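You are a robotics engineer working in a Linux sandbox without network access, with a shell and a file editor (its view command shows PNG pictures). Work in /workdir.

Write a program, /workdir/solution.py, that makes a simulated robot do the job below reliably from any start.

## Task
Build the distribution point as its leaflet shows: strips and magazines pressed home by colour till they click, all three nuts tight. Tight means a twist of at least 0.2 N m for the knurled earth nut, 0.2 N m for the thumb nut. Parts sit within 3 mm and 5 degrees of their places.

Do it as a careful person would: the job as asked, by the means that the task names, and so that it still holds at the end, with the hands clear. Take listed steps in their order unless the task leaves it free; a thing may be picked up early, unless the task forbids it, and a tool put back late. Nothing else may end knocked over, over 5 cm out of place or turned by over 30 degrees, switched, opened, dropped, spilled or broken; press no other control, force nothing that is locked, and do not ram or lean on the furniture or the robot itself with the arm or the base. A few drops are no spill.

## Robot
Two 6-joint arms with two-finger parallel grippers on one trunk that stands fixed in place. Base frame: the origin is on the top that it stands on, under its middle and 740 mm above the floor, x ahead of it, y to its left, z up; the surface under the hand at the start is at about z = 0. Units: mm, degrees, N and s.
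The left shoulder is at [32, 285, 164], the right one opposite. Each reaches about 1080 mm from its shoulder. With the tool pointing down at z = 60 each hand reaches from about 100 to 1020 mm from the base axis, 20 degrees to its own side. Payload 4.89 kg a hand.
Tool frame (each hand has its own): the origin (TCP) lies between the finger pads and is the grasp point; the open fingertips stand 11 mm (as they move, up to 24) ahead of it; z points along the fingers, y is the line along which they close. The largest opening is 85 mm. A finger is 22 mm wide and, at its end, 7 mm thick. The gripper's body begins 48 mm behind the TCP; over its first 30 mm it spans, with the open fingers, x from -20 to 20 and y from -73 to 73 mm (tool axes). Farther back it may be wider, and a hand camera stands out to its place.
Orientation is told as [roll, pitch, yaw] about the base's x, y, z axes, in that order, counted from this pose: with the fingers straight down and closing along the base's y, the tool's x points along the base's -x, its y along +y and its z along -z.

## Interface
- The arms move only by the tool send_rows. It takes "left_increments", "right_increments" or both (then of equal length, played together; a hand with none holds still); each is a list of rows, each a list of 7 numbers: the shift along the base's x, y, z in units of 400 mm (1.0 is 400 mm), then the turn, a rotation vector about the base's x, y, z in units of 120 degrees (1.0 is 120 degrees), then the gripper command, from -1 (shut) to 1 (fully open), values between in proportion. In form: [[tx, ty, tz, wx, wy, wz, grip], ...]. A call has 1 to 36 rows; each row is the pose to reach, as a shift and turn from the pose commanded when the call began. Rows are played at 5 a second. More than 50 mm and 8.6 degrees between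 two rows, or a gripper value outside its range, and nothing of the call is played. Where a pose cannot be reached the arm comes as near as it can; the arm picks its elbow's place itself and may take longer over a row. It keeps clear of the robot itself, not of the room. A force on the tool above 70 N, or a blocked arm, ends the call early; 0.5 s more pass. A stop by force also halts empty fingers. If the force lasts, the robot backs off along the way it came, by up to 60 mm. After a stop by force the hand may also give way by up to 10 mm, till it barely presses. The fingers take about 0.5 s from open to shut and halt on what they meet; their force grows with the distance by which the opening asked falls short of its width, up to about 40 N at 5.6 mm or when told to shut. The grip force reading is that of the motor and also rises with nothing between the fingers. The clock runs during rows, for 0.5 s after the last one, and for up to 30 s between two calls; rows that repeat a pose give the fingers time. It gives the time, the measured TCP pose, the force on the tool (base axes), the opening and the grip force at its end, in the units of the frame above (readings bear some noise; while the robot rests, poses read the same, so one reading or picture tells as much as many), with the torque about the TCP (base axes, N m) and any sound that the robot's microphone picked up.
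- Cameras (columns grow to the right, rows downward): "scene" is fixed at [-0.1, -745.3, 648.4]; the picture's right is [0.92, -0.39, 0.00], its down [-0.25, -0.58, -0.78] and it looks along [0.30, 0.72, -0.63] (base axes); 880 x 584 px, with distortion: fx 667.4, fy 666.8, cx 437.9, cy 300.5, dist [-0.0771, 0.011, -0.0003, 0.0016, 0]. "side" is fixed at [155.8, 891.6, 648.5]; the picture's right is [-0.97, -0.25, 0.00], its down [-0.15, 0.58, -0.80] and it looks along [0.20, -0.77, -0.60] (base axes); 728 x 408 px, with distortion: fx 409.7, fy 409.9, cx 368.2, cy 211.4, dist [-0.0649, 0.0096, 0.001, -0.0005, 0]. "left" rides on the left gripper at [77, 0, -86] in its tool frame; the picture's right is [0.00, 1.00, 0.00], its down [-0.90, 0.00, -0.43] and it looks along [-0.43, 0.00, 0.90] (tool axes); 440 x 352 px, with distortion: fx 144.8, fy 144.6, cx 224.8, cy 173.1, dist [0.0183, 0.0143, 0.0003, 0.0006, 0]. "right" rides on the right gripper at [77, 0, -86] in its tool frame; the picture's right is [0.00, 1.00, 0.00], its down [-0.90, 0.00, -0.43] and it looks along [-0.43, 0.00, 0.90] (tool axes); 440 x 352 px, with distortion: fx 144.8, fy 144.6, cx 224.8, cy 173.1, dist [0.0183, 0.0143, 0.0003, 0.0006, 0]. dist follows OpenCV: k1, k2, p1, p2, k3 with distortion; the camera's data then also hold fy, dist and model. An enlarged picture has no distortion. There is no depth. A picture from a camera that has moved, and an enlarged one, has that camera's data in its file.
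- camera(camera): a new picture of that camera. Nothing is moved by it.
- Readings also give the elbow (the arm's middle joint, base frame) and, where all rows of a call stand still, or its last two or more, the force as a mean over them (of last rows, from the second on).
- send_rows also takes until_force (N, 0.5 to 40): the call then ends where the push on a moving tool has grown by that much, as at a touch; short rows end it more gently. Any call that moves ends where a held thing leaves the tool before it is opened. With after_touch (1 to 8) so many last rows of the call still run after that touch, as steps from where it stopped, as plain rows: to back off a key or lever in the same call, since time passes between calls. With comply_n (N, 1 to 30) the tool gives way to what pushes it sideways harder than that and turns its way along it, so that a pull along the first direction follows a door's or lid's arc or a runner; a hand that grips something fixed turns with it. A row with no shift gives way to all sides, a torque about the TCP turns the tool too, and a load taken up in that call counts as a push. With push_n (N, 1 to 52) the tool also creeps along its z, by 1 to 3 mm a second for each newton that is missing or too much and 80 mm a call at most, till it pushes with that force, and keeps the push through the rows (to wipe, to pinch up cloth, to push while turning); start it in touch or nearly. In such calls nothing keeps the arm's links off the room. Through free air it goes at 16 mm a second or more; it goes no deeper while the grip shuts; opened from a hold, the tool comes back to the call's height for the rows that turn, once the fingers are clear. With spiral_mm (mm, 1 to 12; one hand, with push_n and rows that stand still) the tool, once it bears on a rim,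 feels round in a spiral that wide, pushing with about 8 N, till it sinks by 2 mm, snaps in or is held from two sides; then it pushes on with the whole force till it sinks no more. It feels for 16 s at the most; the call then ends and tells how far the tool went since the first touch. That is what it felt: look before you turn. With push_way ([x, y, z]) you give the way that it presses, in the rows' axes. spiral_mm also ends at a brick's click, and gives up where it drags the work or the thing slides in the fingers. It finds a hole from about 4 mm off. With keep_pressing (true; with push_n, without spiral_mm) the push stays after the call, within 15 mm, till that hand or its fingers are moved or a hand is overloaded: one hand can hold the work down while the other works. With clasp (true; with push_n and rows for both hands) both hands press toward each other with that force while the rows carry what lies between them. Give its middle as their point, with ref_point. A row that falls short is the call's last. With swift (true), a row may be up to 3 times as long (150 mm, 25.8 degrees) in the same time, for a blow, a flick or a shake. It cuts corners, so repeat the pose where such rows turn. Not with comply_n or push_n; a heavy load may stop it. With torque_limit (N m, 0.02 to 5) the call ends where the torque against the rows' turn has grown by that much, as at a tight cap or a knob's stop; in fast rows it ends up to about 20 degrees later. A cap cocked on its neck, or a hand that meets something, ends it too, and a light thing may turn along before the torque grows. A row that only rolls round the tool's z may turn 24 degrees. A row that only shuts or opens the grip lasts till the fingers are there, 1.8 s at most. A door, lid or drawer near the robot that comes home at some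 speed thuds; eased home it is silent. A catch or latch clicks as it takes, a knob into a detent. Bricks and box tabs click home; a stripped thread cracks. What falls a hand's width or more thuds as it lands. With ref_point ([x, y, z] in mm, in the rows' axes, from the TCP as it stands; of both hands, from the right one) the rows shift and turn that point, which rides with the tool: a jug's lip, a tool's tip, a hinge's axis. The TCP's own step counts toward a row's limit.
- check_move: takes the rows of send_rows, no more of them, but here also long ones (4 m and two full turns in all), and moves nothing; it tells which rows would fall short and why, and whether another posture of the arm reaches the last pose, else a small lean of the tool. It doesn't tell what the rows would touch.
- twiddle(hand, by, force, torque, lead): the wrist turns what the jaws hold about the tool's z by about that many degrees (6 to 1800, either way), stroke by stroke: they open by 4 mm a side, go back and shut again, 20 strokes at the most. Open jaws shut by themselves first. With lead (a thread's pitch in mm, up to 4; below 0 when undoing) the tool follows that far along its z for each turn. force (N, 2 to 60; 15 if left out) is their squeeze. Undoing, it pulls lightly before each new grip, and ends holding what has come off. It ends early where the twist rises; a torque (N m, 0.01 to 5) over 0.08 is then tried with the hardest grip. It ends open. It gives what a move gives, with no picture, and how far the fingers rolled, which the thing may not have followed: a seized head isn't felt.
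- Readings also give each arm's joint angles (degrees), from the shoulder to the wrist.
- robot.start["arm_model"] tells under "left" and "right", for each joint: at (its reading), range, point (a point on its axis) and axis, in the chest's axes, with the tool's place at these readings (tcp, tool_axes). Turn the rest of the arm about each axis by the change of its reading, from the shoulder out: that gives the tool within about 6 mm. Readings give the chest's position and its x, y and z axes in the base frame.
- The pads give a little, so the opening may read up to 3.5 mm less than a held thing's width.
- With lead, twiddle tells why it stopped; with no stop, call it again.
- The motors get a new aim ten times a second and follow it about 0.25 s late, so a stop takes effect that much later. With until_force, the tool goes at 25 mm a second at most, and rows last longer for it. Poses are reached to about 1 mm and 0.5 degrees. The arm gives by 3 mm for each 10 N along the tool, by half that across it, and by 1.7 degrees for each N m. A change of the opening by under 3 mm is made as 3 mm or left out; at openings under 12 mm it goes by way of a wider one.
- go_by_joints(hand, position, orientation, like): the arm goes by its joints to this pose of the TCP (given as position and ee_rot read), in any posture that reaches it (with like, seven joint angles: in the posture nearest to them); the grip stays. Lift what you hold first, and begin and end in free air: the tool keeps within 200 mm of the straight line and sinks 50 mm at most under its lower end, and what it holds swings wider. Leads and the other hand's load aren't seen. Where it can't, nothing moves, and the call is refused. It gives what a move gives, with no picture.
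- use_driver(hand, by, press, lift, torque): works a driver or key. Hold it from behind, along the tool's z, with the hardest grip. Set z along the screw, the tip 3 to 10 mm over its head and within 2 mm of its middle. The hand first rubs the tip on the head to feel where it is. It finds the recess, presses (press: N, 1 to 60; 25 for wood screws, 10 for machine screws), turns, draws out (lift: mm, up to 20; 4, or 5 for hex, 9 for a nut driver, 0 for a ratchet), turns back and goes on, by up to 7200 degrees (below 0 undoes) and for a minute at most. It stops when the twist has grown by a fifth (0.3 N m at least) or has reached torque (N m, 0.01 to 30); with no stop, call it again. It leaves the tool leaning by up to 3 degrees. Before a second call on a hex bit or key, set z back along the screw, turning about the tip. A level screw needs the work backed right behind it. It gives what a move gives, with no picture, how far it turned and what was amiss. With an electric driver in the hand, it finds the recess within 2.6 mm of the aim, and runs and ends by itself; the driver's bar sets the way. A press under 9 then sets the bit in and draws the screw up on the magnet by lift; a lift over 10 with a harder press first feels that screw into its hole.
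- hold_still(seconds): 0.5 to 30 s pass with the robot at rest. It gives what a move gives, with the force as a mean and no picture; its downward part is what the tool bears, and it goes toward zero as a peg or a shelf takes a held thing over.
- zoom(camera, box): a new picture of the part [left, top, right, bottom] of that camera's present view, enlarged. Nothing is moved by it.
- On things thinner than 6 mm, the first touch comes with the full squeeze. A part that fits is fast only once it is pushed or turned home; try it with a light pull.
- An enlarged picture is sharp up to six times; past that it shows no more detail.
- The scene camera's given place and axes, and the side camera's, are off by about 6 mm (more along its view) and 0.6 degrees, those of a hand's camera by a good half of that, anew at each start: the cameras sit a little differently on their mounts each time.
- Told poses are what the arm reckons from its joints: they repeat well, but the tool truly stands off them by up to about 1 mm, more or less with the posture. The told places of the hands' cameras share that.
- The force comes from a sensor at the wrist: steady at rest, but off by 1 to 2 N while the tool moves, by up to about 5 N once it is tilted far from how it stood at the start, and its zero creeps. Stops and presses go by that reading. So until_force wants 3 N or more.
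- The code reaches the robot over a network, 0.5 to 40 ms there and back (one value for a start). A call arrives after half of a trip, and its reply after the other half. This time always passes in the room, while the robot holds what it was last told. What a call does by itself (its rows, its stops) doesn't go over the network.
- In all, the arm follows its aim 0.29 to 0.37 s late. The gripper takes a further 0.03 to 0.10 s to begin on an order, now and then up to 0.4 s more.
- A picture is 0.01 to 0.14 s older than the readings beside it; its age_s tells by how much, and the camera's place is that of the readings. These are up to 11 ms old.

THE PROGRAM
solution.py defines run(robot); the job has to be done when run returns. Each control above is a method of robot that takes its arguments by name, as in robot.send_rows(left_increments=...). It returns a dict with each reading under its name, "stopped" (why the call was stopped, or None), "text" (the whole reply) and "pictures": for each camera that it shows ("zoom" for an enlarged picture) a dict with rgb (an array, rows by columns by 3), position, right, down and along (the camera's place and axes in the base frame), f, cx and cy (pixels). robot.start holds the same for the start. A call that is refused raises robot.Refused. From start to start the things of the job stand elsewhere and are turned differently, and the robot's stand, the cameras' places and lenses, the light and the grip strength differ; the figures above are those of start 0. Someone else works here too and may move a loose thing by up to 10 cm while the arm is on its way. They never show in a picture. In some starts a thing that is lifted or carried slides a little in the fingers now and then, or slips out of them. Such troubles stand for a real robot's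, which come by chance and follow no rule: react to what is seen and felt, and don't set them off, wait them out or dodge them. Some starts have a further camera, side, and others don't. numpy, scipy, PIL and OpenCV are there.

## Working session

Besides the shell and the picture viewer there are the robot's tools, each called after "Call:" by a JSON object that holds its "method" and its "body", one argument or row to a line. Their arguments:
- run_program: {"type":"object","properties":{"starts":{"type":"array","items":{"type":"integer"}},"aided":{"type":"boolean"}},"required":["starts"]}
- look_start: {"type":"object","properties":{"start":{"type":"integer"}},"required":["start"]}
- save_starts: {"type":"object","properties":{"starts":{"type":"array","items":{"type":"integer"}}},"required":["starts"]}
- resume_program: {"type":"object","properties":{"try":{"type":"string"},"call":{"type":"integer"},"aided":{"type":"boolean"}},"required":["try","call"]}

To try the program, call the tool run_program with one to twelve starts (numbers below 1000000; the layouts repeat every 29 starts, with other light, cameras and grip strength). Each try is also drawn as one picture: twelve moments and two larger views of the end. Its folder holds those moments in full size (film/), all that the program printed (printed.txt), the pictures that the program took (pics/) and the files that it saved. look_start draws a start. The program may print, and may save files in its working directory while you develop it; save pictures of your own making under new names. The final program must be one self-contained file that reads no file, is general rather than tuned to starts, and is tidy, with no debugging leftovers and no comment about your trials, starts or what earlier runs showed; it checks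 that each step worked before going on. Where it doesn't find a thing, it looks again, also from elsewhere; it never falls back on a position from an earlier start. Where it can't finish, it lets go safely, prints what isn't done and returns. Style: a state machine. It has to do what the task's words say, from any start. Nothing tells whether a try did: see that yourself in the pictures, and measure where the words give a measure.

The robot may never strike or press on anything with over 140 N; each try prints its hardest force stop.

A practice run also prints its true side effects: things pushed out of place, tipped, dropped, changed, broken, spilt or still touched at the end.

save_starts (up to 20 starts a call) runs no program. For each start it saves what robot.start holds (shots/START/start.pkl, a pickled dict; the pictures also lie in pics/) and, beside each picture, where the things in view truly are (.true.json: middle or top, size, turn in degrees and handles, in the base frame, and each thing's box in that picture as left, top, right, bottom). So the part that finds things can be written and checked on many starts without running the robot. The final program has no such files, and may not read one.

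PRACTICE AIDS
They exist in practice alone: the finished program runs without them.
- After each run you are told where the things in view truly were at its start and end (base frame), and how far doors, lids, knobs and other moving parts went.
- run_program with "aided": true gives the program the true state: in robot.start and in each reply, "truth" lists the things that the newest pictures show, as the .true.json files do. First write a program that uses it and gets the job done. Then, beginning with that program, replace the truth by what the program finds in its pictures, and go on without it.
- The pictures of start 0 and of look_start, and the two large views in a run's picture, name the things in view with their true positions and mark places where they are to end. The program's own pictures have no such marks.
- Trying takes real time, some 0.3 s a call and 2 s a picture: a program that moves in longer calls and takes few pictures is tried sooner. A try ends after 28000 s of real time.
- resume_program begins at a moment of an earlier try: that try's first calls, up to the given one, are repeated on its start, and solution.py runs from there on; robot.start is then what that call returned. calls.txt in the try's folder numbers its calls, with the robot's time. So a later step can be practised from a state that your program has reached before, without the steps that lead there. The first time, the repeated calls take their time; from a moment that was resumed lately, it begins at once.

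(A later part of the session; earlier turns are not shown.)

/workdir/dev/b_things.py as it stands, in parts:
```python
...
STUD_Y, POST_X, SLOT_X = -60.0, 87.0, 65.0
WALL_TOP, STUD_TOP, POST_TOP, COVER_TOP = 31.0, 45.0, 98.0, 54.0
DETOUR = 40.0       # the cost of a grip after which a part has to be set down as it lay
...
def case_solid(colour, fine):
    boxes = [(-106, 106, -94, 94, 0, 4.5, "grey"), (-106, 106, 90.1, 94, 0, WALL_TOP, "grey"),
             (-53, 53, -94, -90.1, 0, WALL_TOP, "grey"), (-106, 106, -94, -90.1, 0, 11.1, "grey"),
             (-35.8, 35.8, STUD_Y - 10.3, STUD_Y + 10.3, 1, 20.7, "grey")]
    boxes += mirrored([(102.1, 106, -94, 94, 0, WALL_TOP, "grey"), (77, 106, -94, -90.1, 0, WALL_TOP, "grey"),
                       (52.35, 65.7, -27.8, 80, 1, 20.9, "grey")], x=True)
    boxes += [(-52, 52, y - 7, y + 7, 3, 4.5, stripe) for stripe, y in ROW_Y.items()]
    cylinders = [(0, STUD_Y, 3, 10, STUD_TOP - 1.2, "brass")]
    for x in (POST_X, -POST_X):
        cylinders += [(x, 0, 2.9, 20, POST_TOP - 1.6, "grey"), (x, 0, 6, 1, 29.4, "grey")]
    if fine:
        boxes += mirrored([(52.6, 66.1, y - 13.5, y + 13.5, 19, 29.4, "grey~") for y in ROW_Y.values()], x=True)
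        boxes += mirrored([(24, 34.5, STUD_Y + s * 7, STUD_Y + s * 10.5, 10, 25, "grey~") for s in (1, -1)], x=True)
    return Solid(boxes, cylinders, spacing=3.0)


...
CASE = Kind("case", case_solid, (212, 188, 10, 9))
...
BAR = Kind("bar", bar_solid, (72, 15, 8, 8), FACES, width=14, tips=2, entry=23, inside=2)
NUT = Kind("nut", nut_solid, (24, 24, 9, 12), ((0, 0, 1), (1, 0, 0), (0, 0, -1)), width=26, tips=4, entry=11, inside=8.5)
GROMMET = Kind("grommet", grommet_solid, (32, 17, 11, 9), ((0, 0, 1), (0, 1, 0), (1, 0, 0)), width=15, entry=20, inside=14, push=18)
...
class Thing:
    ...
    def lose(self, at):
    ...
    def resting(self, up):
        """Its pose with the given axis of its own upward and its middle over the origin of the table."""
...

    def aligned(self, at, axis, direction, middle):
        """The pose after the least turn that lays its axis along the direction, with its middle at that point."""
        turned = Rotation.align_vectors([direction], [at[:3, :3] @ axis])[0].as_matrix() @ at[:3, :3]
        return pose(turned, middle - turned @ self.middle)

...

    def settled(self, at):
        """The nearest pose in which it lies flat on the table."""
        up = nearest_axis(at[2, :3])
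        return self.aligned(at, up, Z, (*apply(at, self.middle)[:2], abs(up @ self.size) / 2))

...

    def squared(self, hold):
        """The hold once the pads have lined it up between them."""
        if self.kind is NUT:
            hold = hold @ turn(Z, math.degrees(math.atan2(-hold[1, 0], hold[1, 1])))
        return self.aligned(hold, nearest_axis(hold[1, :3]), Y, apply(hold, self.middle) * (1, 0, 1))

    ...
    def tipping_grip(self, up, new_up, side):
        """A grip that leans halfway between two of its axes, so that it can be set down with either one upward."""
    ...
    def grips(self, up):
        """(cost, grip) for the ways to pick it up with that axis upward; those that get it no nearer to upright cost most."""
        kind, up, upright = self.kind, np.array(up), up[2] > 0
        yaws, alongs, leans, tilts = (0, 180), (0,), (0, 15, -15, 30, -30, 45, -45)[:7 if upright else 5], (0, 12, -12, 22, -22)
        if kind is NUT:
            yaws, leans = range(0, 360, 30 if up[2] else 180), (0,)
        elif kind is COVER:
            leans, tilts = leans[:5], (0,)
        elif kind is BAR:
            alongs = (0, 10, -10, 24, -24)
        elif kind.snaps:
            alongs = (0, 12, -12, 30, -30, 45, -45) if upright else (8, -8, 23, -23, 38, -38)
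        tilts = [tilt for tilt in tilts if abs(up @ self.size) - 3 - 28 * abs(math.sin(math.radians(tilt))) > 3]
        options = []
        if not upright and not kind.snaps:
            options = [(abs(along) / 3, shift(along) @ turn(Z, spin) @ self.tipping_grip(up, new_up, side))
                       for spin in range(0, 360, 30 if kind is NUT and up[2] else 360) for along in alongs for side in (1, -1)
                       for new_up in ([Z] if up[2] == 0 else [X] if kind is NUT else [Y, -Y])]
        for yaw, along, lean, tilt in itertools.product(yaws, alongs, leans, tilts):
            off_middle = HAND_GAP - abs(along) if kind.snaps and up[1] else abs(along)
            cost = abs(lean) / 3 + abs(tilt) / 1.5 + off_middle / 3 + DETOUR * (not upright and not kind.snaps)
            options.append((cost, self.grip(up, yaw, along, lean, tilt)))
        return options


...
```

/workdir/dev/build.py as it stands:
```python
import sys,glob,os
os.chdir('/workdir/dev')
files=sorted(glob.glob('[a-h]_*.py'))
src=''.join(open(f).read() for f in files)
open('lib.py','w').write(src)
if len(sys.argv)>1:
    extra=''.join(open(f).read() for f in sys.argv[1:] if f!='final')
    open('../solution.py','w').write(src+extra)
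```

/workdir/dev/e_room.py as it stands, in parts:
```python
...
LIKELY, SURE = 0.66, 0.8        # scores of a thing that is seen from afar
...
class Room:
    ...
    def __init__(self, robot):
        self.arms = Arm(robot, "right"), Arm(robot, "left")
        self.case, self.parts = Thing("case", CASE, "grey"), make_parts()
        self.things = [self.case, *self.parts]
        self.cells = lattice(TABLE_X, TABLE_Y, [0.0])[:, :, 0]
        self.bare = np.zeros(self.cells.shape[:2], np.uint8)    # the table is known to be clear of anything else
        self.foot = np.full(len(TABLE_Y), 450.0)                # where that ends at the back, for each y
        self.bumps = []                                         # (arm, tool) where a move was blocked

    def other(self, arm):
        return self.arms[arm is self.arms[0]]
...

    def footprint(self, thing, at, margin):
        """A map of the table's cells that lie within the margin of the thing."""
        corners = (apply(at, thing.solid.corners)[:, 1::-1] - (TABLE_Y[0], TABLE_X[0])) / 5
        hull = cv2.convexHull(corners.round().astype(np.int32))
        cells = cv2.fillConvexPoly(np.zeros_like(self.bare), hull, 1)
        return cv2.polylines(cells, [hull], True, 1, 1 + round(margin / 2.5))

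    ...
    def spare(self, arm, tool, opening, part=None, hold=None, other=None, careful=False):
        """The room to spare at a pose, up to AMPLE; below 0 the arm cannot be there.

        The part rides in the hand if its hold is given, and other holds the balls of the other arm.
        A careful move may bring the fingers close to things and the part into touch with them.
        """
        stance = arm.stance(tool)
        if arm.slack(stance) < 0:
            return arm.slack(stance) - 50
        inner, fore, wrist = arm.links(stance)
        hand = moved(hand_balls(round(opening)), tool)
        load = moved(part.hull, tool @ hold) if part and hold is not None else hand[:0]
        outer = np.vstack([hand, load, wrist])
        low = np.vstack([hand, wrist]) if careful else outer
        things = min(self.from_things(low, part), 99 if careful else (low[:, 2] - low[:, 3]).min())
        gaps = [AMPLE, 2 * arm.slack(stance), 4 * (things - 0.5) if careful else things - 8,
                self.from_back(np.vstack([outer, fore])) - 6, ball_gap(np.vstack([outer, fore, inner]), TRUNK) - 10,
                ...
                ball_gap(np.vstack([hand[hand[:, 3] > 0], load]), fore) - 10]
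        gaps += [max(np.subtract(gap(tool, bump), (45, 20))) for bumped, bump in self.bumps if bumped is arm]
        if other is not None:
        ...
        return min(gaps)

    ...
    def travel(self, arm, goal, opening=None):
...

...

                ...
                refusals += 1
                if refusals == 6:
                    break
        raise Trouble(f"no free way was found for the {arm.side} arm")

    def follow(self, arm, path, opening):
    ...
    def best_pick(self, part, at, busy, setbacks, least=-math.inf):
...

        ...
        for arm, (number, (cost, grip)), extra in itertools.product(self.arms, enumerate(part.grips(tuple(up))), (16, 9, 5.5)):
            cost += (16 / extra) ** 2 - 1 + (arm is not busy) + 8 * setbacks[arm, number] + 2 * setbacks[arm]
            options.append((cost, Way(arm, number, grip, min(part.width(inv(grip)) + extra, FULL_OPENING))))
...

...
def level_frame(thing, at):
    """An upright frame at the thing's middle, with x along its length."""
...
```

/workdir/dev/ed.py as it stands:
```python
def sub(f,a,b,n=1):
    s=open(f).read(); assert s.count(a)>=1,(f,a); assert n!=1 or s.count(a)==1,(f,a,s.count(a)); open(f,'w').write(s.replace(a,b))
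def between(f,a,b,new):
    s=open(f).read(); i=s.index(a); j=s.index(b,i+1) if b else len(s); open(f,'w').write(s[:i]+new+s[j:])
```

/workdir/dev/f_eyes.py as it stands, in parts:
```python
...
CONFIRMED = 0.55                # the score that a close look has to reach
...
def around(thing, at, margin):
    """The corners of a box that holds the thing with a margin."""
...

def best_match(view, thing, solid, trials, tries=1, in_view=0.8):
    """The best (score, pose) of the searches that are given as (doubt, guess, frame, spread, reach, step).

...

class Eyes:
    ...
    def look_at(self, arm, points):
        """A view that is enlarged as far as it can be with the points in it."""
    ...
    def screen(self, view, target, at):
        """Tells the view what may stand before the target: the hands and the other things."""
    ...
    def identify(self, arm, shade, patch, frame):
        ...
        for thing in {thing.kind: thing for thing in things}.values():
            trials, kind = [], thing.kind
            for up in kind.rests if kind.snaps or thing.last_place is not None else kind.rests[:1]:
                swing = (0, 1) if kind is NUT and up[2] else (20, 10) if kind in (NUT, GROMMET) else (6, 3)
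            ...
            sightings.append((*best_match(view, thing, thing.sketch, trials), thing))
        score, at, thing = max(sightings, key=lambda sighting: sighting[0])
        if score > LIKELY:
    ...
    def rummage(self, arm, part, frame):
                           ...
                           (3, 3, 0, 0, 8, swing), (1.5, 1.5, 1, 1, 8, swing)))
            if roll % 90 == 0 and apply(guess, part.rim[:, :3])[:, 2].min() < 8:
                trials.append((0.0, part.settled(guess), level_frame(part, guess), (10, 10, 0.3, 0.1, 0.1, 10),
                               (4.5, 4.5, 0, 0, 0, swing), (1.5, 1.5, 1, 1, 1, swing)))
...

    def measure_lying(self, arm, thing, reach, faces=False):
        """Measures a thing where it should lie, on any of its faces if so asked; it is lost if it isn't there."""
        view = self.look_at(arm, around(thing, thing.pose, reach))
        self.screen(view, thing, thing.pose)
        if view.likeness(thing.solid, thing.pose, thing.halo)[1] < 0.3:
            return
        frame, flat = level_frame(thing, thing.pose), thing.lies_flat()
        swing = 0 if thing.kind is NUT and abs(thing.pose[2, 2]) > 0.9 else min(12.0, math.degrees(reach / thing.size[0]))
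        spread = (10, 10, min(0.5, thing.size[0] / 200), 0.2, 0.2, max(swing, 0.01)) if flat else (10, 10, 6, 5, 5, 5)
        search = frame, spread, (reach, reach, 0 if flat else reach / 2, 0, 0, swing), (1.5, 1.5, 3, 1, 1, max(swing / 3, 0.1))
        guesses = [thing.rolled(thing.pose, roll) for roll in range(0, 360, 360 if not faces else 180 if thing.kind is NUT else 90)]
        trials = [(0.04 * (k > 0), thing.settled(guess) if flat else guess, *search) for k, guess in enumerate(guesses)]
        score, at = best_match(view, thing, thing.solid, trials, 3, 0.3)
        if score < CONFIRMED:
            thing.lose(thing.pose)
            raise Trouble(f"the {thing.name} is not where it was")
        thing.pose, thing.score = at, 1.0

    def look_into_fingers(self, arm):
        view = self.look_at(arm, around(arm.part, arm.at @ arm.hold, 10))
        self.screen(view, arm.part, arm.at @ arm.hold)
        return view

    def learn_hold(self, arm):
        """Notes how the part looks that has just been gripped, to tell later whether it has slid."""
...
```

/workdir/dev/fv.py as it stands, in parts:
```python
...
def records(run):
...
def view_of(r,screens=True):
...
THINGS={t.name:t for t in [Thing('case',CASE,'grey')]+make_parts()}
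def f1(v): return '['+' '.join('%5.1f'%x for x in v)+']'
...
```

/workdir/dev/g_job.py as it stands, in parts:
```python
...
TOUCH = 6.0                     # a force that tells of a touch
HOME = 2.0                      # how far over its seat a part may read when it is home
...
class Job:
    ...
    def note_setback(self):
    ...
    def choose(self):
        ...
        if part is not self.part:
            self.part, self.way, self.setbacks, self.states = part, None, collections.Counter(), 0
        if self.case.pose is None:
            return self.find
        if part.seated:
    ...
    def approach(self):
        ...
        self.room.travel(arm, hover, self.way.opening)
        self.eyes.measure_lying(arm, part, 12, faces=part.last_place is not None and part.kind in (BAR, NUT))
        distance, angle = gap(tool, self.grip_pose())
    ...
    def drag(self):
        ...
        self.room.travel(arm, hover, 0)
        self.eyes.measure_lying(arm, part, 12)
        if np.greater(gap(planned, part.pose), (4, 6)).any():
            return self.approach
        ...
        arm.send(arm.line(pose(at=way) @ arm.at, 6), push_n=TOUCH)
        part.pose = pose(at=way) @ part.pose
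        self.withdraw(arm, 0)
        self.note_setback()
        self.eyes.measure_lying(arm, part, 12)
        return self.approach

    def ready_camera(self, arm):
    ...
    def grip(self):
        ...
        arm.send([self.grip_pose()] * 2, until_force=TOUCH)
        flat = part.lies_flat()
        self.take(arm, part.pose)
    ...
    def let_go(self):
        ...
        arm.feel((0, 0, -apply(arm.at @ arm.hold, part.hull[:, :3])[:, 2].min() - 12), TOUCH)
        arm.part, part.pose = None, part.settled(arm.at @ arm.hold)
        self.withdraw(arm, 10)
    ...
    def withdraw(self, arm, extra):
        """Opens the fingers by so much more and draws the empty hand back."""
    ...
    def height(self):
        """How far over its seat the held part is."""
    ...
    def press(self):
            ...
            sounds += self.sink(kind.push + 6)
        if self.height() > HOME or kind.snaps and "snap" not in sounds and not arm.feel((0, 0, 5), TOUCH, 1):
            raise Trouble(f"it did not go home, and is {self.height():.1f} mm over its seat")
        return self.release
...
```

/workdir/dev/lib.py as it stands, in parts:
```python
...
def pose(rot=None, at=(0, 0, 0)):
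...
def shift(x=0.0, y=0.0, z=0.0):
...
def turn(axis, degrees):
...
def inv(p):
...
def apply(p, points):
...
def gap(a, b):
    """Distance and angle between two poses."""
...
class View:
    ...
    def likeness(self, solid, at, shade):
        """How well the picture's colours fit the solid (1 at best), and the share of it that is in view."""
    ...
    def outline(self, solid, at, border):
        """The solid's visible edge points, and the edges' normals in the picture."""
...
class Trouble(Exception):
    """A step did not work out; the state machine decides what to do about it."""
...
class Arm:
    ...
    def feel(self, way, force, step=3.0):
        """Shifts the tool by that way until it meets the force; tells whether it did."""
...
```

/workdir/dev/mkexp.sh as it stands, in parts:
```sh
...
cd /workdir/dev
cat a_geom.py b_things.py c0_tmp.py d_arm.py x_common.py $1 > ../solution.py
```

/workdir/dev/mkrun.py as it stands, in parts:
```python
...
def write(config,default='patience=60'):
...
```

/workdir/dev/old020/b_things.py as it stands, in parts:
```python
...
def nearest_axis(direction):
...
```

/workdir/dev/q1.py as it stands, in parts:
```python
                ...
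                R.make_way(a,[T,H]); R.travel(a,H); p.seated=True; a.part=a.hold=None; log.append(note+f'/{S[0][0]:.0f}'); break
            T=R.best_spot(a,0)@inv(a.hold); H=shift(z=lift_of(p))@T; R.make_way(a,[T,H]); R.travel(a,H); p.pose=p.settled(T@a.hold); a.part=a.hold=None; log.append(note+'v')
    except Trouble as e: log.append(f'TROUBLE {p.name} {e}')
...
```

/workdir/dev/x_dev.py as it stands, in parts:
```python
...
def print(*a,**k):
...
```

View /workdir/pics/m.png

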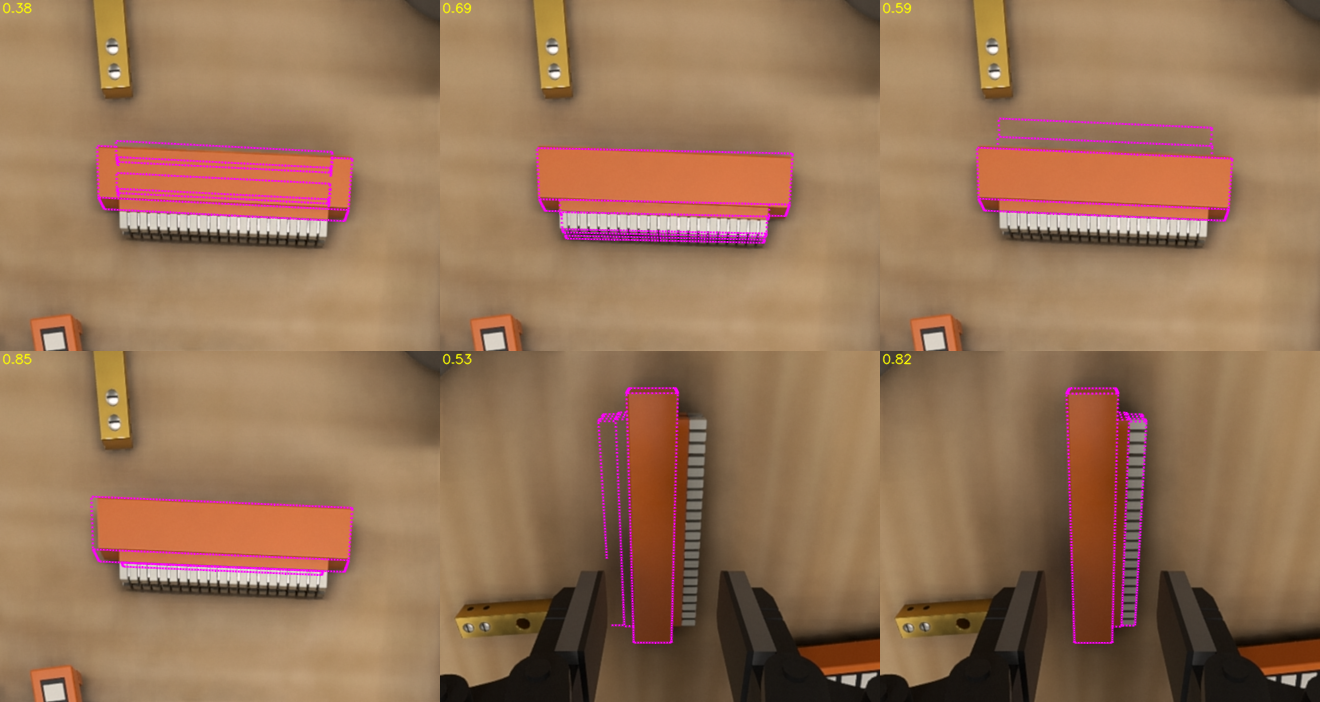

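```bash
cd /workdir/dev; cat > e1.py <<'E'
from ed import *
B='b_things.py'; R='e_room.py'; F='f_eyes.py'; G='g_job.py'
sub(B,"WALL_TOP, STUD_TOP, POST_TOP, COVER_TOP = 31.0, 45.0, 98.0, 54.0","FLOOR, WALL_TOP, STUD_TOP, POST_TOP, COVER_TOP = 4.5, 31.0, 45.0, 98.0, 54.0")
sub(B,'(-106, 106, -94, 94, 0, 4.5, "grey")','(-106, 106, -94, 94, 0, FLOOR, "grey")')
sub(B,'y + 7, 3, 4.5, stripe)','y + 7, 3, FLOOR, stripe)')
between(B,"    def settled(self, at):","    def squared(self",'')
between(B,"            options = [(abs(along) / 3, shift(along)","        for yaw, along, lean, tilt in",
'''            options = [(0.0, turn(Z, spin) @ self.tipping_grip(up, new_up, side))
                       for spin in range(0, 360, 30 if kind is NUT and up[2] else 360) for side in (1, -1)
                       for new_up in ([Z] if up[2] == 0 else [X] if kind is NUT else [Y, -Y])]
''')
sub(R,'''    def footprint(self, thing, at, margin):''','''    def ground(self, thing, at):
        """A level frame under the thing's middle: on the table, or on the floor of the case if it is in there."""
        frame, case = level_frame(thing, at), self.case
        inside = thing is not case and case.pose is not None and (np.abs(inv(case.pose) @ frame)[:2, 3] < case.size[:2] / 2).all()
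        return shift(z=FLOOR * inside - frame[2, 3]) @ frame

    def settled(self, thing, at):
        """The nearest pose in which the thing lies flat on the ground."""
        up = nearest_axis(at[2, :3])
        return thing.aligned(at, up, Z, self.ground(thing, at)[:3, 3] + Z * abs(up @ thing.size) / 2)

    def lies_flat(self, thing):
        return np.less(gap(thing.pose, self.settled(thing, thing.pose)), (4, 5)).all()

    def footprint(self, thing, at, margin):''')
sub(R,"        self.bumps = []                                         # (arm, tool) where a move was blocked\n",
"""        self.bumps = []                                         # (arm, tool) where a move was blocked
        self.barred = []                                        # (arm, tool) to which the robot would not take the present part
""")
sub(R,"for bumped, bump in self.bumps if bumped is arm]","for bumped, bump in self.bumps + self.barred if bumped is arm]")
sub(R,'''                if refusals == 6:
                    break
''','''                if refusals == 6:
                    self.barred.append((arm, goal))
                    break
''')
sub(F,'''def best_match(view''','''def rest_trials(thing, ground, rests, reach, doubt=0.0):
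    """The searches for a thing that lies on the ground, about along its x, with one of those axes upward."""
    kind, trials = thing.kind, []
    for up in rests:
        swing = (0, 1) if kind is NUT and up[2] else (20, 10) if kind in (NUT, GROMMET) else (6, 3)
        yaws = range(0, 180 if kind is GROMMET else 360, 90 if kind is CASE else 45 if up[0] or kind is GROMMET else 360)
        trials += [(doubt + thing.doubt(up), ground @ turn(Z, yaw) @ thing.resting(up), ground, (30, 30, 0.3, 0.1, 0.1, 30),
                    (reach, reach, 0, 0, 0, swing[0]), (2.5, 2.5, 2.5, 1, 1, swing[1])) for yaw in yaws]
    return trials


def best_match(view''')
sub(B,'''    def aligned(self''','''    def doubt(self, up):
        """How much better it has to match to be taken to lie with that axis upward; on its head it shows little of itself."""
        return 0.15 * (up[2] < -0.5) if self.kind.snaps else 0.02 * (up[2] < 0.5)

    def aligned(self''')
between(F,"            trials, kind = [], thing.kind\n","        score, at, thing = max(",
'''            rests = thing.kind.rests if thing.kind.snaps or thing.last_place is not None else thing.kind.rests[:1]
            sightings.append((*best_match(view, thing, thing.sketch, rest_trials(thing, frame, rests, reach)), thing))
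''')
sub(F,"apply(guess, part.rim[:, :3])[:, 2].min() < 8:","apply(inv(self.room.ground(part, guess)) @ guess, part.rim[:, :3])[:, 2].min() < 8:")
sub(F,"trials.append((0.0, part.settled(guess), level_frame","trials.append((0.0, self.room.settled(part, guess), level_frame")
between(F,"    def measure_lying(","    def look_into_fingers",'''    def measure_lying(self, arm, thing, reach, faces=False):
        """Measures a thing where it should lie; it is lost if it isn't there.

        With faces, a thing that matches poorly or has been disturbed is tried on its other faces too.
        """
        room, view = self.room, self.look_at(arm, around(thing, thing.pose, reach))
        self.screen(view, thing, thing.pose)
        if view.likeness(thing.solid, thing.pose, thing.halo)[1] < 0.3:
            return
        flat = room.lies_flat(thing)
        swing = 0 if thing.kind is NUT and abs(thing.pose[2, 2]) > 0.9 else min(12.0, math.degrees(reach / thing.size[0]))
        spread = (10, 10, min(0.5, thing.size[0] / 200), 0.2, 0.2, max(swing, 0.01)) if flat else (10, 10, 6, 5, 5, 5)
        trials = [(thing.doubt(thing.pose[2]) * faces, room.settled(thing, thing.pose) if flat else thing.pose, level_frame(thing, thing.pose),
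                   spread, (reach, reach, 0 if flat else reach / 2, 0, 0, swing), (1.5, 1.5, 3, 1, 1, max(swing / 3, 0.1)))]
        score, at = best_match(view, thing, thing.solid, trials, 3, 0.3)
        if faces and (score < SURE or thing.last_place is not None):
            trials += rest_trials(thing, room.ground(thing, thing.pose), thing.kind.rests, reach, 0.05)
            score, at = best_match(view, thing, thing.solid, trials, 3, 0.3)
        if score < CONFIRMED:
            thing.lose(thing.pose)
            raise Trouble(f"the {thing.name} is not where it was")
        thing.pose, thing.score = at, 1.0

''')
sub(G,"self.eyes.measure_lying(arm, part, 12, faces=part.last_place is not None and part.kind in (BAR, NUT))","self.eyes.measure_lying(arm, part, 12, faces=True)")
sub(G,'''        self.eyes.measure_lying(arm, part, 12)
        if np.greater(gap(planned''','''        self.eyes.measure_lying(arm, part, 12, faces=True)
        if np.greater(gap(planned''')
sub(G,'''        part.pose = pose(at=way) @ part.pose
        self.withdraw(arm, 0)
        self.note_setback()
        self.eyes.measure_lying(arm, part, 12)
''','''        part.pose = pose(at=way) @ part.pose
        part.last_place = apply(part.pose, part.middle)[:2]
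        self.withdraw(arm, 0)
        self.note_setback()
        self.eyes.measure_lying(arm, part, 12, faces=True)
''')
sub(G,"flat = part.lies_flat()","flat = self.room.lies_flat(part)")
sub(G,"part.settled(arm.at @ arm.hold)","self.room.settled(part, arm.at @ arm.hold)")
sub(G,'''            self.part, self.way, self.setbacks, self.states = part, None, collections.Counter(), 0
''','''            self.part, self.way, self.setbacks, self.states = part, None, collections.Counter(), 0
            self.room.barred.clear()
''')
sub(R,"8 * setbacks[arm, number] + 2 * setbacks[arm]","12 * setbacks[arm, number] + 3 * setbacks[arm]")
E
python3 e1.py; python3 build.py; grep -n "settled\|lies_flat" *.py | grep -v "^lib\|^e1\|^solution" | cut -c1-120 | grep -v "^[a-g]_"; ls ../runs | tail -20
```

```text
q1.py:49:            T=R.best_spot(a,0)@inv(a.hold); H=shift(z=lift_of(p))@T; R.make_way(a,[T,H]); R.travel(a,H); p.pose
t13.py:11:    g=th.settled(th.rolled(r['at'],roll))
018_start0
018_start1
018_start10
018_start2
019_start0
019_start1
019_start10
019_start2
020_start0
020_start2
020_start3
020_start5
021_start12
021_start14
021_start6
021_start9
022_start23
022_start25
022_start27
022_start28
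```

```bash
cd /workdir/dev; cat > e2.py <<'E'
from ed import *
G='g_job.py'
sub(G,'''        if self.height() > HOME or kind.snaps and "snap" not in sounds and not arm.feel((0, 0, 5), TOUCH, 1):
''','''        caught = "snap" in sounds or arm.feel((0, 0, 5), TOUCH, 1) if kind.snaps else self.height() > -2 * HOME
        if self.height() > HOME or not caught:
''')
E
python3 e2.py; sed -i 's/p.settled(/R.settled(p,/' q1.py; python3 build.py
cat > t14.py <<'E'
from fv import *
import time
for run in sys.argv[1:]:
  for r in records(run):
    if r['caller']!='measure_lying' or r['name']=='case' or r['q']<0.5: continue
    if r['kind']=='match': tr=r['args'][0][0]
    else: tr=(0,r['start'],r['frame'],*r['args'][:3])
    if tr[4][0]<12 or tr[4][2]: continue
    th=THINGS[r['name']]; v=view_of(r); t=time.process_time()
    at=r['at']; tr=(th.doubt(at[2]),at,level_frame(th,at),*tr[3:])
    g=level_frame(th,at); g[2,3]=0
    q0,a0=best_match(v,th,th.solid,[tr],3,0.3)
    others=[x for x in rest_trials(th,g,th.kind.rests,12,0.05) if np.abs(x[1][2,:3]@at[2,:3]-1)>0.5 and not (th.kind is GROMMET and abs(x[1][2,:3]@at[2,:3])>0.5)]
    if not others: continue
    q1,a1=best_match(v,th,th.solid,others,3,0.3)
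    n0,n1=(0.12*math.log(1+len(v.outline(th.solid,a,0)[0])) for a in (a0,a1))
    m=q0+n0-q1-n1
    if m<0.08: print(run,r['k'],r['name'],'q %.2f other %.2f margin %.2f'%(q0,q1,m),f1(a0[2,:3]),f1(a1[2,:3]),'cpu %.1f'%(time.process_time()-t),flush=True)
E
(python3 t14.py 020_start0 020_start2 020_start3 020_start5 022_start23 > /tmp/a.txt &  python3 t14.py 021_start12 021_start14 021_start6 021_start9 022_start27 > /tmp/b.txt; wait); cat /tmp/a.txt /tmp/b.txt
```

```text
020_start0 58 earth nut q 0.73 other 0.64 margin 0.06 [  0.0   0.0   1.0] [  0.0   0.0  -1.0] cpu 0.9
020_start3 35 earth bar q 0.84 other 0.80 margin 0.07 [  0.0   0.0   1.0] [  0.0  -0.0  -1.0] cpu 0.7
020_start3 45 earth nut q 0.79 other 0.69 margin 0.06 [ -0.0   0.0   1.0] [ -0.0   0.0  -1.0] cpu 1.0
020_start5 48 earth nut q 0.76 other 0.67 margin 0.06 [ -0.0   0.0   1.0] [  1.0  -0.0  -0.0] cpu 0.9
020_start5 170 first thumb nut q 0.72 other 0.63 margin 0.08 [ -0.0  -0.0   1.0] [  1.0   0.0   0.0] cpu 0.9
022_start23 53 first grommet q 0.62 other 0.87 margin -0.24 [  0.0  -0.0   1.0] [  1.0   0.0  -0.0] cpu 1.0
022_start23 54 first grommet q 0.67 other 0.85 margin -0.17 [ -0.0  -0.0   1.0] [  1.0  -0.0   0.0] cpu 1.0
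021_start12 62 earth bar q 0.80 other 0.76 margin 0.07 [  0.0  -0.0   1.0] [ -0.0  -0.0  -1.0] cpu 0.7
021_start12 89 earth bar q 0.80 other 0.81 margin 0.02 [  0.0  -1.0  -0.0] [  0.0   1.0  -0.0] cpu 0.8
021_start12 94 earth bar q 0.83 other 0.80 margin 0.06 [ -0.0   0.0   1.0] [  0.0  -0.0  -1.0] cpu 0.7
021_start14 45 earth bar q 0.84 other 0.80 margin 0.07 [ -0.0   0.0   1.0] [ -0.0  -0.0  -1.0] cpu 0.7
021_start14 118 earth nut q 0.82 other 0.77 margin 0.05 [ -1.0  -0.0   0.0] [  1.0  -0.0   0.0] cpu 1.1
021_start9 108 earth bar q 0.78 other 0.75 margin 0.05 [ -0.0   1.0   0.0] [ -0.0  -1.0  -0.0] cpu 1.1
022_start27 84 orange strip q 0.47 other 0.75 margin -0.36 [ -0.0   0.0  -1.0] [ -0.0   1.0   0.0] cpu 0.6
022_start27 85 orange strip q 0.49 other 0.80 margin -0.37 [ -0.0   0.0  -1.0] [ -0.0   1.0   0.0] cpu 0.7
022_start27 87 orange strip q 0.50 other 0.81 margin -0.38 [ -0.0   0.0  -1.0] [ -0.0   1.0   0.0] cpu 0.7
022_start27 88 orange strip q 0.49 other 0.79 margin -0.37 [ -0.0  -0.0  -1.0] [ -0.0   1.0   0.0] cpu 0.6
022_start27 89 orange strip q 0.52 other 0.72 margin -0.27 [  0.0   0.0  -1.0] [  0.0   1.0   0.0] cpu 1.0
022_start27 98 orange strip q 0.53 other 0.77 margin -0.31 [  0.0   0.0  -1.0] [ -0.0   1.0   0.0] cpu 1.0
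022_start27 99 orange strip q 0.52 other 0.74 margin -0.30 [  0.0   0.0  -1.0] [ -0.0   1.0   0.0] cpu 1.0
022_start27 100 orange strip q 0.49 other 0.71 margin -0.29 [  0.0   0.0  -1.0] [ -0.0   1.0  -0.0] cpu 0.6
022_start27 101 orange strip q 0.50 other 0.79 margin -0.36 [ -0.0   0.0  -1.0] [ -0.0   1.0   0.0] cpu 0.6
022_start27 102 orange strip q 0.52 other 0.77 margin -0.32 [ -0.0   0.0  -1.0] [ -0.0   1.0   0.0] cpu 0.6
```

```bash
cd /workdir/dev; cat > e3.py <<'E'
from ed import *
F='f_eyes.py'
sub(F,'''        if faces and (score < SURE or thing.last_place is not None):
            trials += rest_trials(thing, room.ground(thing, thing.pose), thing.kind.rests, reach, 0.05)
''','''        disturbed = thing.last_place is not None
        if faces and (score < SURE or disturbed):
            trials += rest_trials(thing, room.ground(thing, thing.pose), thing.kind.rests, reach, 0.05 if disturbed else 0.12)
''')
E
python3 e3.py; python3 -c "import mkrun;mkrun.write({})"; python3 build.py; python3 q1.py 0 3 2>&1 | tail -5 | cut -c1-200;  python3 build.py x_dev.py x_run.py; tail -3 ../solution.py
```

```text
3 cpu 13 s 170 l/11 l/11 ln/11 l/12 l/12 l>12/11 r>12/11 l>11/1 r>11/1 l/1 l/12 l/11 l/10
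def run(robot):
    key=[round(v) for v in robot.start["left_position"]]
    develop(robot,patience=60)
```

Call:
{"method": "run_program", "body": {
  "starts": [16,19,20,56]
}}

```text
start 16: the program ran to its end; ended at 1386 s after 672 calls; force stops 0; side effects: none; picture: runs/023_start16/film.png
truly, at the start (base frame, mm): distribution case middle [306.0, -429.0, 49.0], turned -88.0 degrees; cable grommet middle [372.0, -777.0, 10.0], turned -179.0 degrees; cable grommet middle [489.0, -568.0, 10.0], turned -153.0 degrees; earth bar middle [559.0, -758.0, 6.0], turned -42.0 degrees; case cover middle [230.0, -152.0, 38.0], turned -122.0 degrees; terminal strip middle [401.0, -641.0, 10.0], turned -133.0 degrees; arrester magazine middle [215.0, -820.0, 14.0], turned -18.0 degrees; terminal strip middle [183.0, -596.0, 16.0], turned -89.0 degrees; arrester magazine middle [273.0, -746.0, 14.0], turned -13.0 degrees; terminal strip middle [298.0, -632.0, 10.0], turned 94.0 degrees; arrester magazine middle [265.0, -932.0, 11.0], turned -113.0 degrees; knurled earth nut middle [472.0, -517.0, 8.0], turned 58.0 degrees; thumb nut middle [486.0, -297.0, 8.0], turned -128.0 degrees; thumb nut middle [482.0, -371.0, 8.0], turned 47.0 degrees; scrap tray middle [385.0, 85.0, 13.0], turned -93.0 degrees; white kit box lid flap middle [150.0, -1111.0, 1.0], turned to 0.0 degrees (shut 90.0, open 0.0)
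truly, at the end (base frame, mm): distribution case middle [303.0, -428.0, 49.0], turned -89.0 degrees; cable grommet middle [210.0, -364.0, 22.0], turned 91.0 degrees; cable grommet middle [213.0, -495.0, 22.0], turned -89.0 degrees; earth bar middle [243.0, -429.0, 28.0], turned -88.0 degrees; case cover middle [303.0, -427.0, 70.0], turned -89.0 degrees; terminal strip middle [367.0, -426.0, 38.0], turned 91.0 degrees; arrester magazine middle [367.0, -426.0, 57.0], turned 91.0 degrees; terminal strip middle [329.0, -427.0, 38.0], turned -89.0 degrees; arrester magazine middle [329.0, -427.0, 57.0], turned 91.0 degrees; terminal strip middle [291.0, -428.0, 38.0], turned 91.0 degrees; arrester magazine middle [291.0, -428.0, 57.0], turned 91.0 degrees; knurled earth nut middle [243.0, -429.0, 42.0], turned 92.0 degrees; thumb nut middle [301.0, -341.0, 94.0], turned -161.0 degrees; thumb nut middle [304.0, -514.0, 94.0], turned -37.0 degrees; distribution point leaflet middle [629.0, -458.0, 133.0], turned -91.0 degrees; knurled cover nut middle [299.0, 325.0, 70.0], turned -90.0 degrees
truly, parts that move: white kit box lid flap turns from 90 (shut) to 0 (open) degrees: 0 at the start, 0 to 0 on the way, 0 at the end; white kit box right lid wing turns from 90 (shut) to 0 (open) degrees: 0 at the start, 0 to 0 on the way, 0 at the end
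[t=117 call=140 line_up] earth bar: it could not be lined up
[t=132 call=162 line_up] earth bar: it could not be lined up
[t=147 call=184 line_up] earth bar: it could not be lined up
end t 1386.2 calls 672

start 19: the program ran to its end; ended at 605 s after 404 calls; force stops 0; side effects: none; picture: runs/023_start19/film.png
truly, at the start (base frame, mm): distribution case middle [287.0, -236.0, 49.0], turned -82.0 degrees; cable grommet middle [476.0, -408.0, 10.0], turned -160.0 degrees; cable grommet middle [474.0, -496.0, 10.0], turned -133.0 degrees; earth bar middle [582.0, -487.0, 6.0], turned -16.0 degrees; case cover middle [295.0, 69.0, 38.0], turned -71.0 degrees; terminal strip middle [419.0, -468.0, 16.0], turned -88.0 degrees; arrester magazine middle [176.0, -621.0, 11.0], turned -178.0 degrees; terminal strip middle [211.0, -469.0, 10.0], turned 65.0 degrees; arrester magazine middle [332.0, -558.0, 14.0], turned 27.0 degrees; terminal strip middle [293.0, -438.0, 16.0], turned -94.0 degrees; arrester magazine middle [347.0, -672.0, 11.0], turned 16.0 degrees; knurled earth nut middle [467.0, -334.0, 8.0], turned 65.0 degrees; thumb nut middle [443.0, -198.0, 8.0], turned 104.0 degrees; thumb nut middle [430.0, -256.0, 8.0], turned 104.0 degrees; white kit box lid flap middle [150.0, -911.0, 1.0], turned to 0.0 degrees (shut 90.0, open 0.0); white kit box right lid wing middle [259.0, -1020.0, 1.0], turned to 0.0 degrees (shut 90.0, open 0.0)
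truly, at the end (base frame, mm): distribution case middle [287.0, -236.0, 49.0], turned -82.0 degrees; cable grommet middle [526.0, -481.0, 10.0], turned 176.0 degrees; cable grommet middle [474.0, -496.0, 10.0], turned -133.0 degrees; earth bar middle [228.0, -245.0, 28.0], turned -82.0 degrees; case cover middle [295.0, 69.0, 38.0], turned -71.0 degrees; terminal strip middle [419.0, -468.0, 16.0], turned -88.0 degrees; arrester magazine middle [176.0, -621.0, 11.0], turned -178.0 degrees; terminal strip middle [211.0, -469.0, 10.0], turned 65.0 degrees; arrester magazine middle [332.0, -558.0, 14.0], turned 27.0 degrees; terminal strip middle [293.0, -438.0, 16.0], turned -94.0 degrees; arrester magazine middle [347.0, -672.0, 11.0], turned 16.0 degrees; knurled earth nut middle [455.0, -354.0, 13.0], turned -99.0 degrees; thumb nut middle [443.0, -198.0, 8.0], turned 104.0 degrees; thumb nut middle [430.0, -256.0, 8.0], turned 104.0 degrees; knurled cover nut middle [299.0, 525.0, 70.0], turned -90.0 degrees; coil cover middle [299.0, 525.0, 38.0], turned -90.0 degrees
truly, parts that move: white kit box lid flap turns from 90 (shut) to 0 (open) degrees: 0 at the start, 0 to 0 on the way, 0 at the end; white kit box right lid wing turns from 90 (shut) to 0 (open) degrees: 0 at the start, 0 to 0 on the way, 0 at the end
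[t=76 call=93 carry] earth bar: the right arm did not get through: stopped in row 10 (right hand): the held thing left the tool; the commanded pose is 
[t=245 call=195 approach] earth nut: the earth nut is not where it was
[t=278 call=220 grip] earth nut: the fingers shut to 16.0 mm, which is not its width
[t=300 call=233 grip] earth nut: the fingers shut to 16.0 mm, which is not its width
[t=326 call=247 grip] earth nut: the fingers shut to 16.0 mm, which is not its width
[t=347 call=260 grip] earth nut: the fingers shut to 16.0 mm, which is not its width
[t=374 call=274 grip] earth nut: the fingers shut to 16.0 mm, which is not its width
[t=391 call=286 grip] earth nut: the fingers shut to 16.0 mm, which is not its width
[t=417 call=300 grip] earth nut: the fingers shut to 16.0 mm, which is not its width
[t=442 call=314 grip] earth nut: the fingers shut to 16.0 mm, which is not its width
[t=467 call=328 grip] earth nut: the fingers shut to 16.0 mm, which is not its width
[t=492 call=342 grip] earth nut: the fingers shut to 16.0 mm, which is not its width
[t=518 call=356 grip] earth nut: the fingers shut to 16.0 mm, which is not its width
[t=544 call=370 grip] earth nut: the fingers shut to 16.0 mm, which is not its width
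[t=570 call=384 grip] earth nut: the fingers shut to 16.0 mm, which is not its width
[t=595 call=398 grip] earth nut: the fingers shut to 16.0 mm, which is not its width
not done: earth nut, first grommet, second grommet, green strip, orange strip, blue strip, green magazine, orange magazine, blue magazine, c
end t 604.9 calls 404

start 20: the program ran to its end; ended at 728 s after 357 calls; force stops 0; side effects: none; picture: runs/023_start20/film.png
truly, at the start (base frame, mm): distribution case middle [278.0, -313.0, 49.0], turned -74.0 degrees; cable grommet middle [494.0, -353.0, 10.0], turned -13.0 degrees; cable grommet middle [324.0, -760.0, 10.0], turned 78.0 degrees; earth bar middle [505.0, -771.0, 6.0], turned 93.0 degrees; case cover middle [245.0, -1.0, 38.0], turned -177.0 degrees; terminal strip middle [410.0, -532.0, 16.0], turned -80.0 degrees; arrester magazine middle [314.0, -698.0, 14.0], turned 1.0 degrees; terminal strip middle [181.0, -540.0, 10.0], turned -159.0 degrees; arrester magazine middle [179.0, -641.0, 14.0], turned -5.0 degrees; terminal strip middle [315.0, -555.0, 16.0], turned -76.0 degrees; arrester magazine middle [429.0, -742.0, 11.0], turned -94.0 degrees; knurled earth nut middle [498.0, -393.0, 8.0], turned -5.0 degrees; thumb nut middle [479.0, -197.0, 8.0], turned 173.0 degrees; thumb nut middle [434.0, -379.0, 8.0], turned 74.0 degrees; distribution point leaflet middle [631.0, -351.0, 133.0], turned -90.0 degrees; scrap tray middle [385.0, 185.0, 13.0], turned -93.0 degrees
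truly, at the end (base frame, mm): distribution case middle [279.0, -322.0, 49.0], turned -71.0 degrees; cable grommet middle [419.0, -160.0, 10.0], turned -180.0 degrees; cable grommet middle [324.0, -760.0, 10.0], turned 78.0 degrees; earth bar middle [222.0, -342.0, 28.0], turned -71.0 degrees; case cover middle [245.0, -1.0, 38.0], turned -177.0 degrees; terminal strip middle [410.0, -532.0, 16.0], turned -80.0 degrees; arrester magazine middle [314.0, -698.0, 14.0], turned 1.0 degrees; terminal strip middle [181.0, -540.0, 10.0], turned -159.0 degrees; arrester magazine middle [179.0, -641.0, 14.0], turned -5.0 degrees; terminal strip middle [315.0, -555.0, 16.0], turned -76.0 degrees; arrester magazine middle [429.0, -742.0, 11.0], turned -94.0 degrees; knurled earth nut middle [222.0, -342.0, 42.0], turned 46.0 degrees; thumb nut middle [479.0, -197.0, 8.0], turned 173.0 degrees; thumb nut middle [434.0, -379.0, 8.0], turned 74.0 degrees; knurled cover nut middle [299.0, 425.0, 70.0], turned -90.0 degrees; coil cover middle [299.0, 425.0, 38.0], turned -90.0 degrees
truly, parts that move: white kit box right lid wing turns from 90 (shut) to 0 (open) degrees: 0 at the start, 0 to 0 on the way, 0 at the end
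[t=81 call=100 grip] earth bar: the earth bar is not where it was
[t=448 call=230 press] first grommet: it did not go home, and is 6.5 mm over its seat
[t=476 call=253 press] first grommet: it did not go home, and is 3.9 mm over its seat
[t=563 call=285 grip] first grommet: the open fingers met something
[t=673 call=332 grip] first grommet: the open fingers met something
not done: first grommet, second grommet, green strip, orange strip, blue strip, green magazine, orange magazine, blue magazine, cover, first
end t 728.2 calls 357

start 56: the program ran to its end; ended at 1177 s after 556 calls; force stops 0; side effects: none; picture: runs/023_start56/film.png
truly, at the start (base frame, mm): distribution case middle [206.0, 112.0, 49.0], turned -94.0 degrees; cable grommet middle [418.0, 10.0, 10.0], turned -67.0 degrees; cable grommet middle [318.0, -310.0, 10.0], turned 111.0 degrees; earth bar middle [40.0, -167.0, 6.0], turned 3.0 degrees; case cover middle [325.0, 391.0, 38.0], turned 4.0 degrees; terminal strip middle [300.0, -81.0, 16.0], turned -89.0 degrees; arrester magazine middle [231.0, -249.0, 14.0], turned 4.0 degrees; terminal strip middle [118.0, -114.0, 10.0], turned 88.0 degrees; arrester magazine middle [228.0, -197.0, 14.0], turned 6.0 degrees; terminal strip middle [224.0, -95.0, 16.0], turned -107.0 degrees; arrester magazine middle [309.0, -433.0, 11.0], turned 26.0 degrees; knurled earth nut middle [369.0, -92.0, 8.0], turned 32.0 degrees; thumb nut middle [367.0, 255.0, 8.0], turned 122.0 degrees; thumb nut middle [364.0, 134.0, 8.0], turned 88.0 degrees; distribution point leaflet middle [577.0, 127.0, 133.0], turned -93.0 degrees
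truly, at the end (base frame, mm): distribution case middle [203.0, 115.0, 49.0], turned -94.0 degrees; cable grommet middle [107.0, 58.0, 22.0], turned -94.0 degrees; cable grommet middle [116.0, 187.0, 22.0], turned -95.0 degrees; earth bar middle [143.0, 119.0, 28.0], turned 86.0 degrees; case cover middle [203.0, 115.0, 70.0], turned -94.0 degrees; terminal strip middle [267.0, 110.0, 38.0], turned -94.0 degrees; arrester magazine middle [267.0, 110.0, 57.0], turned 86.0 degrees; terminal strip middle [229.0, 113.0, 38.0], turned 86.0 degrees; arrester magazine middle [229.0, 113.0, 57.0], turned 86.0 degrees; terminal strip middle [191.0, 116.0, 38.0], turned -95.0 degrees; arrester magazine middle [191.0, 116.0, 57.0], turned 86.0 degrees; knurled earth nut middle [143.0, 119.0, 42.0], turned 16.0 degrees; thumb nut middle [210.0, 202.0, 94.0], turned 124.0 degrees; thumb nut middle [197.0, 28.0, 94.0], turned 64.0 degrees; distribution point leaflet middle [577.0, 127.0, 133.0], turned -93.0 degrees
truly, parts that move: white kit box right lid wing turns from 90 (shut) to 0 (open) degrees: 0 at the start, 0 to 0 on the way, 0 at the end; white kit box right back ear turns from 90 (shut) to 0 (open) degrees: 0 at the start, 0 to 0 on the way, 0 at the end; white kit box lid flap turns from 90 (shut) to 0 (open) degrees: 0 at the start, 0 to 0 on the way, 0 at the end; white kit box left back ear turns from 90 (shut) to 0 (open) degrees: 0 at the start, 0 to 0 on the way, 0 at the end; white kit box back wall turns from 90 (shut) to 0 (open) degrees: -0 at the start, -0 to -0 on the way, -0 at the end
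[t=304 call=149 carry] first grommet: the left arm did not get through: stopped in row 5 (left hand): the held thing left the tool; the commanded pose is
[t=954 call=513 carry] second thumb nut: the left arm did not get through: stopped in row 3 (left hand): the held thing left the tool; the commanded pose
end t 1177.2 calls 556
```

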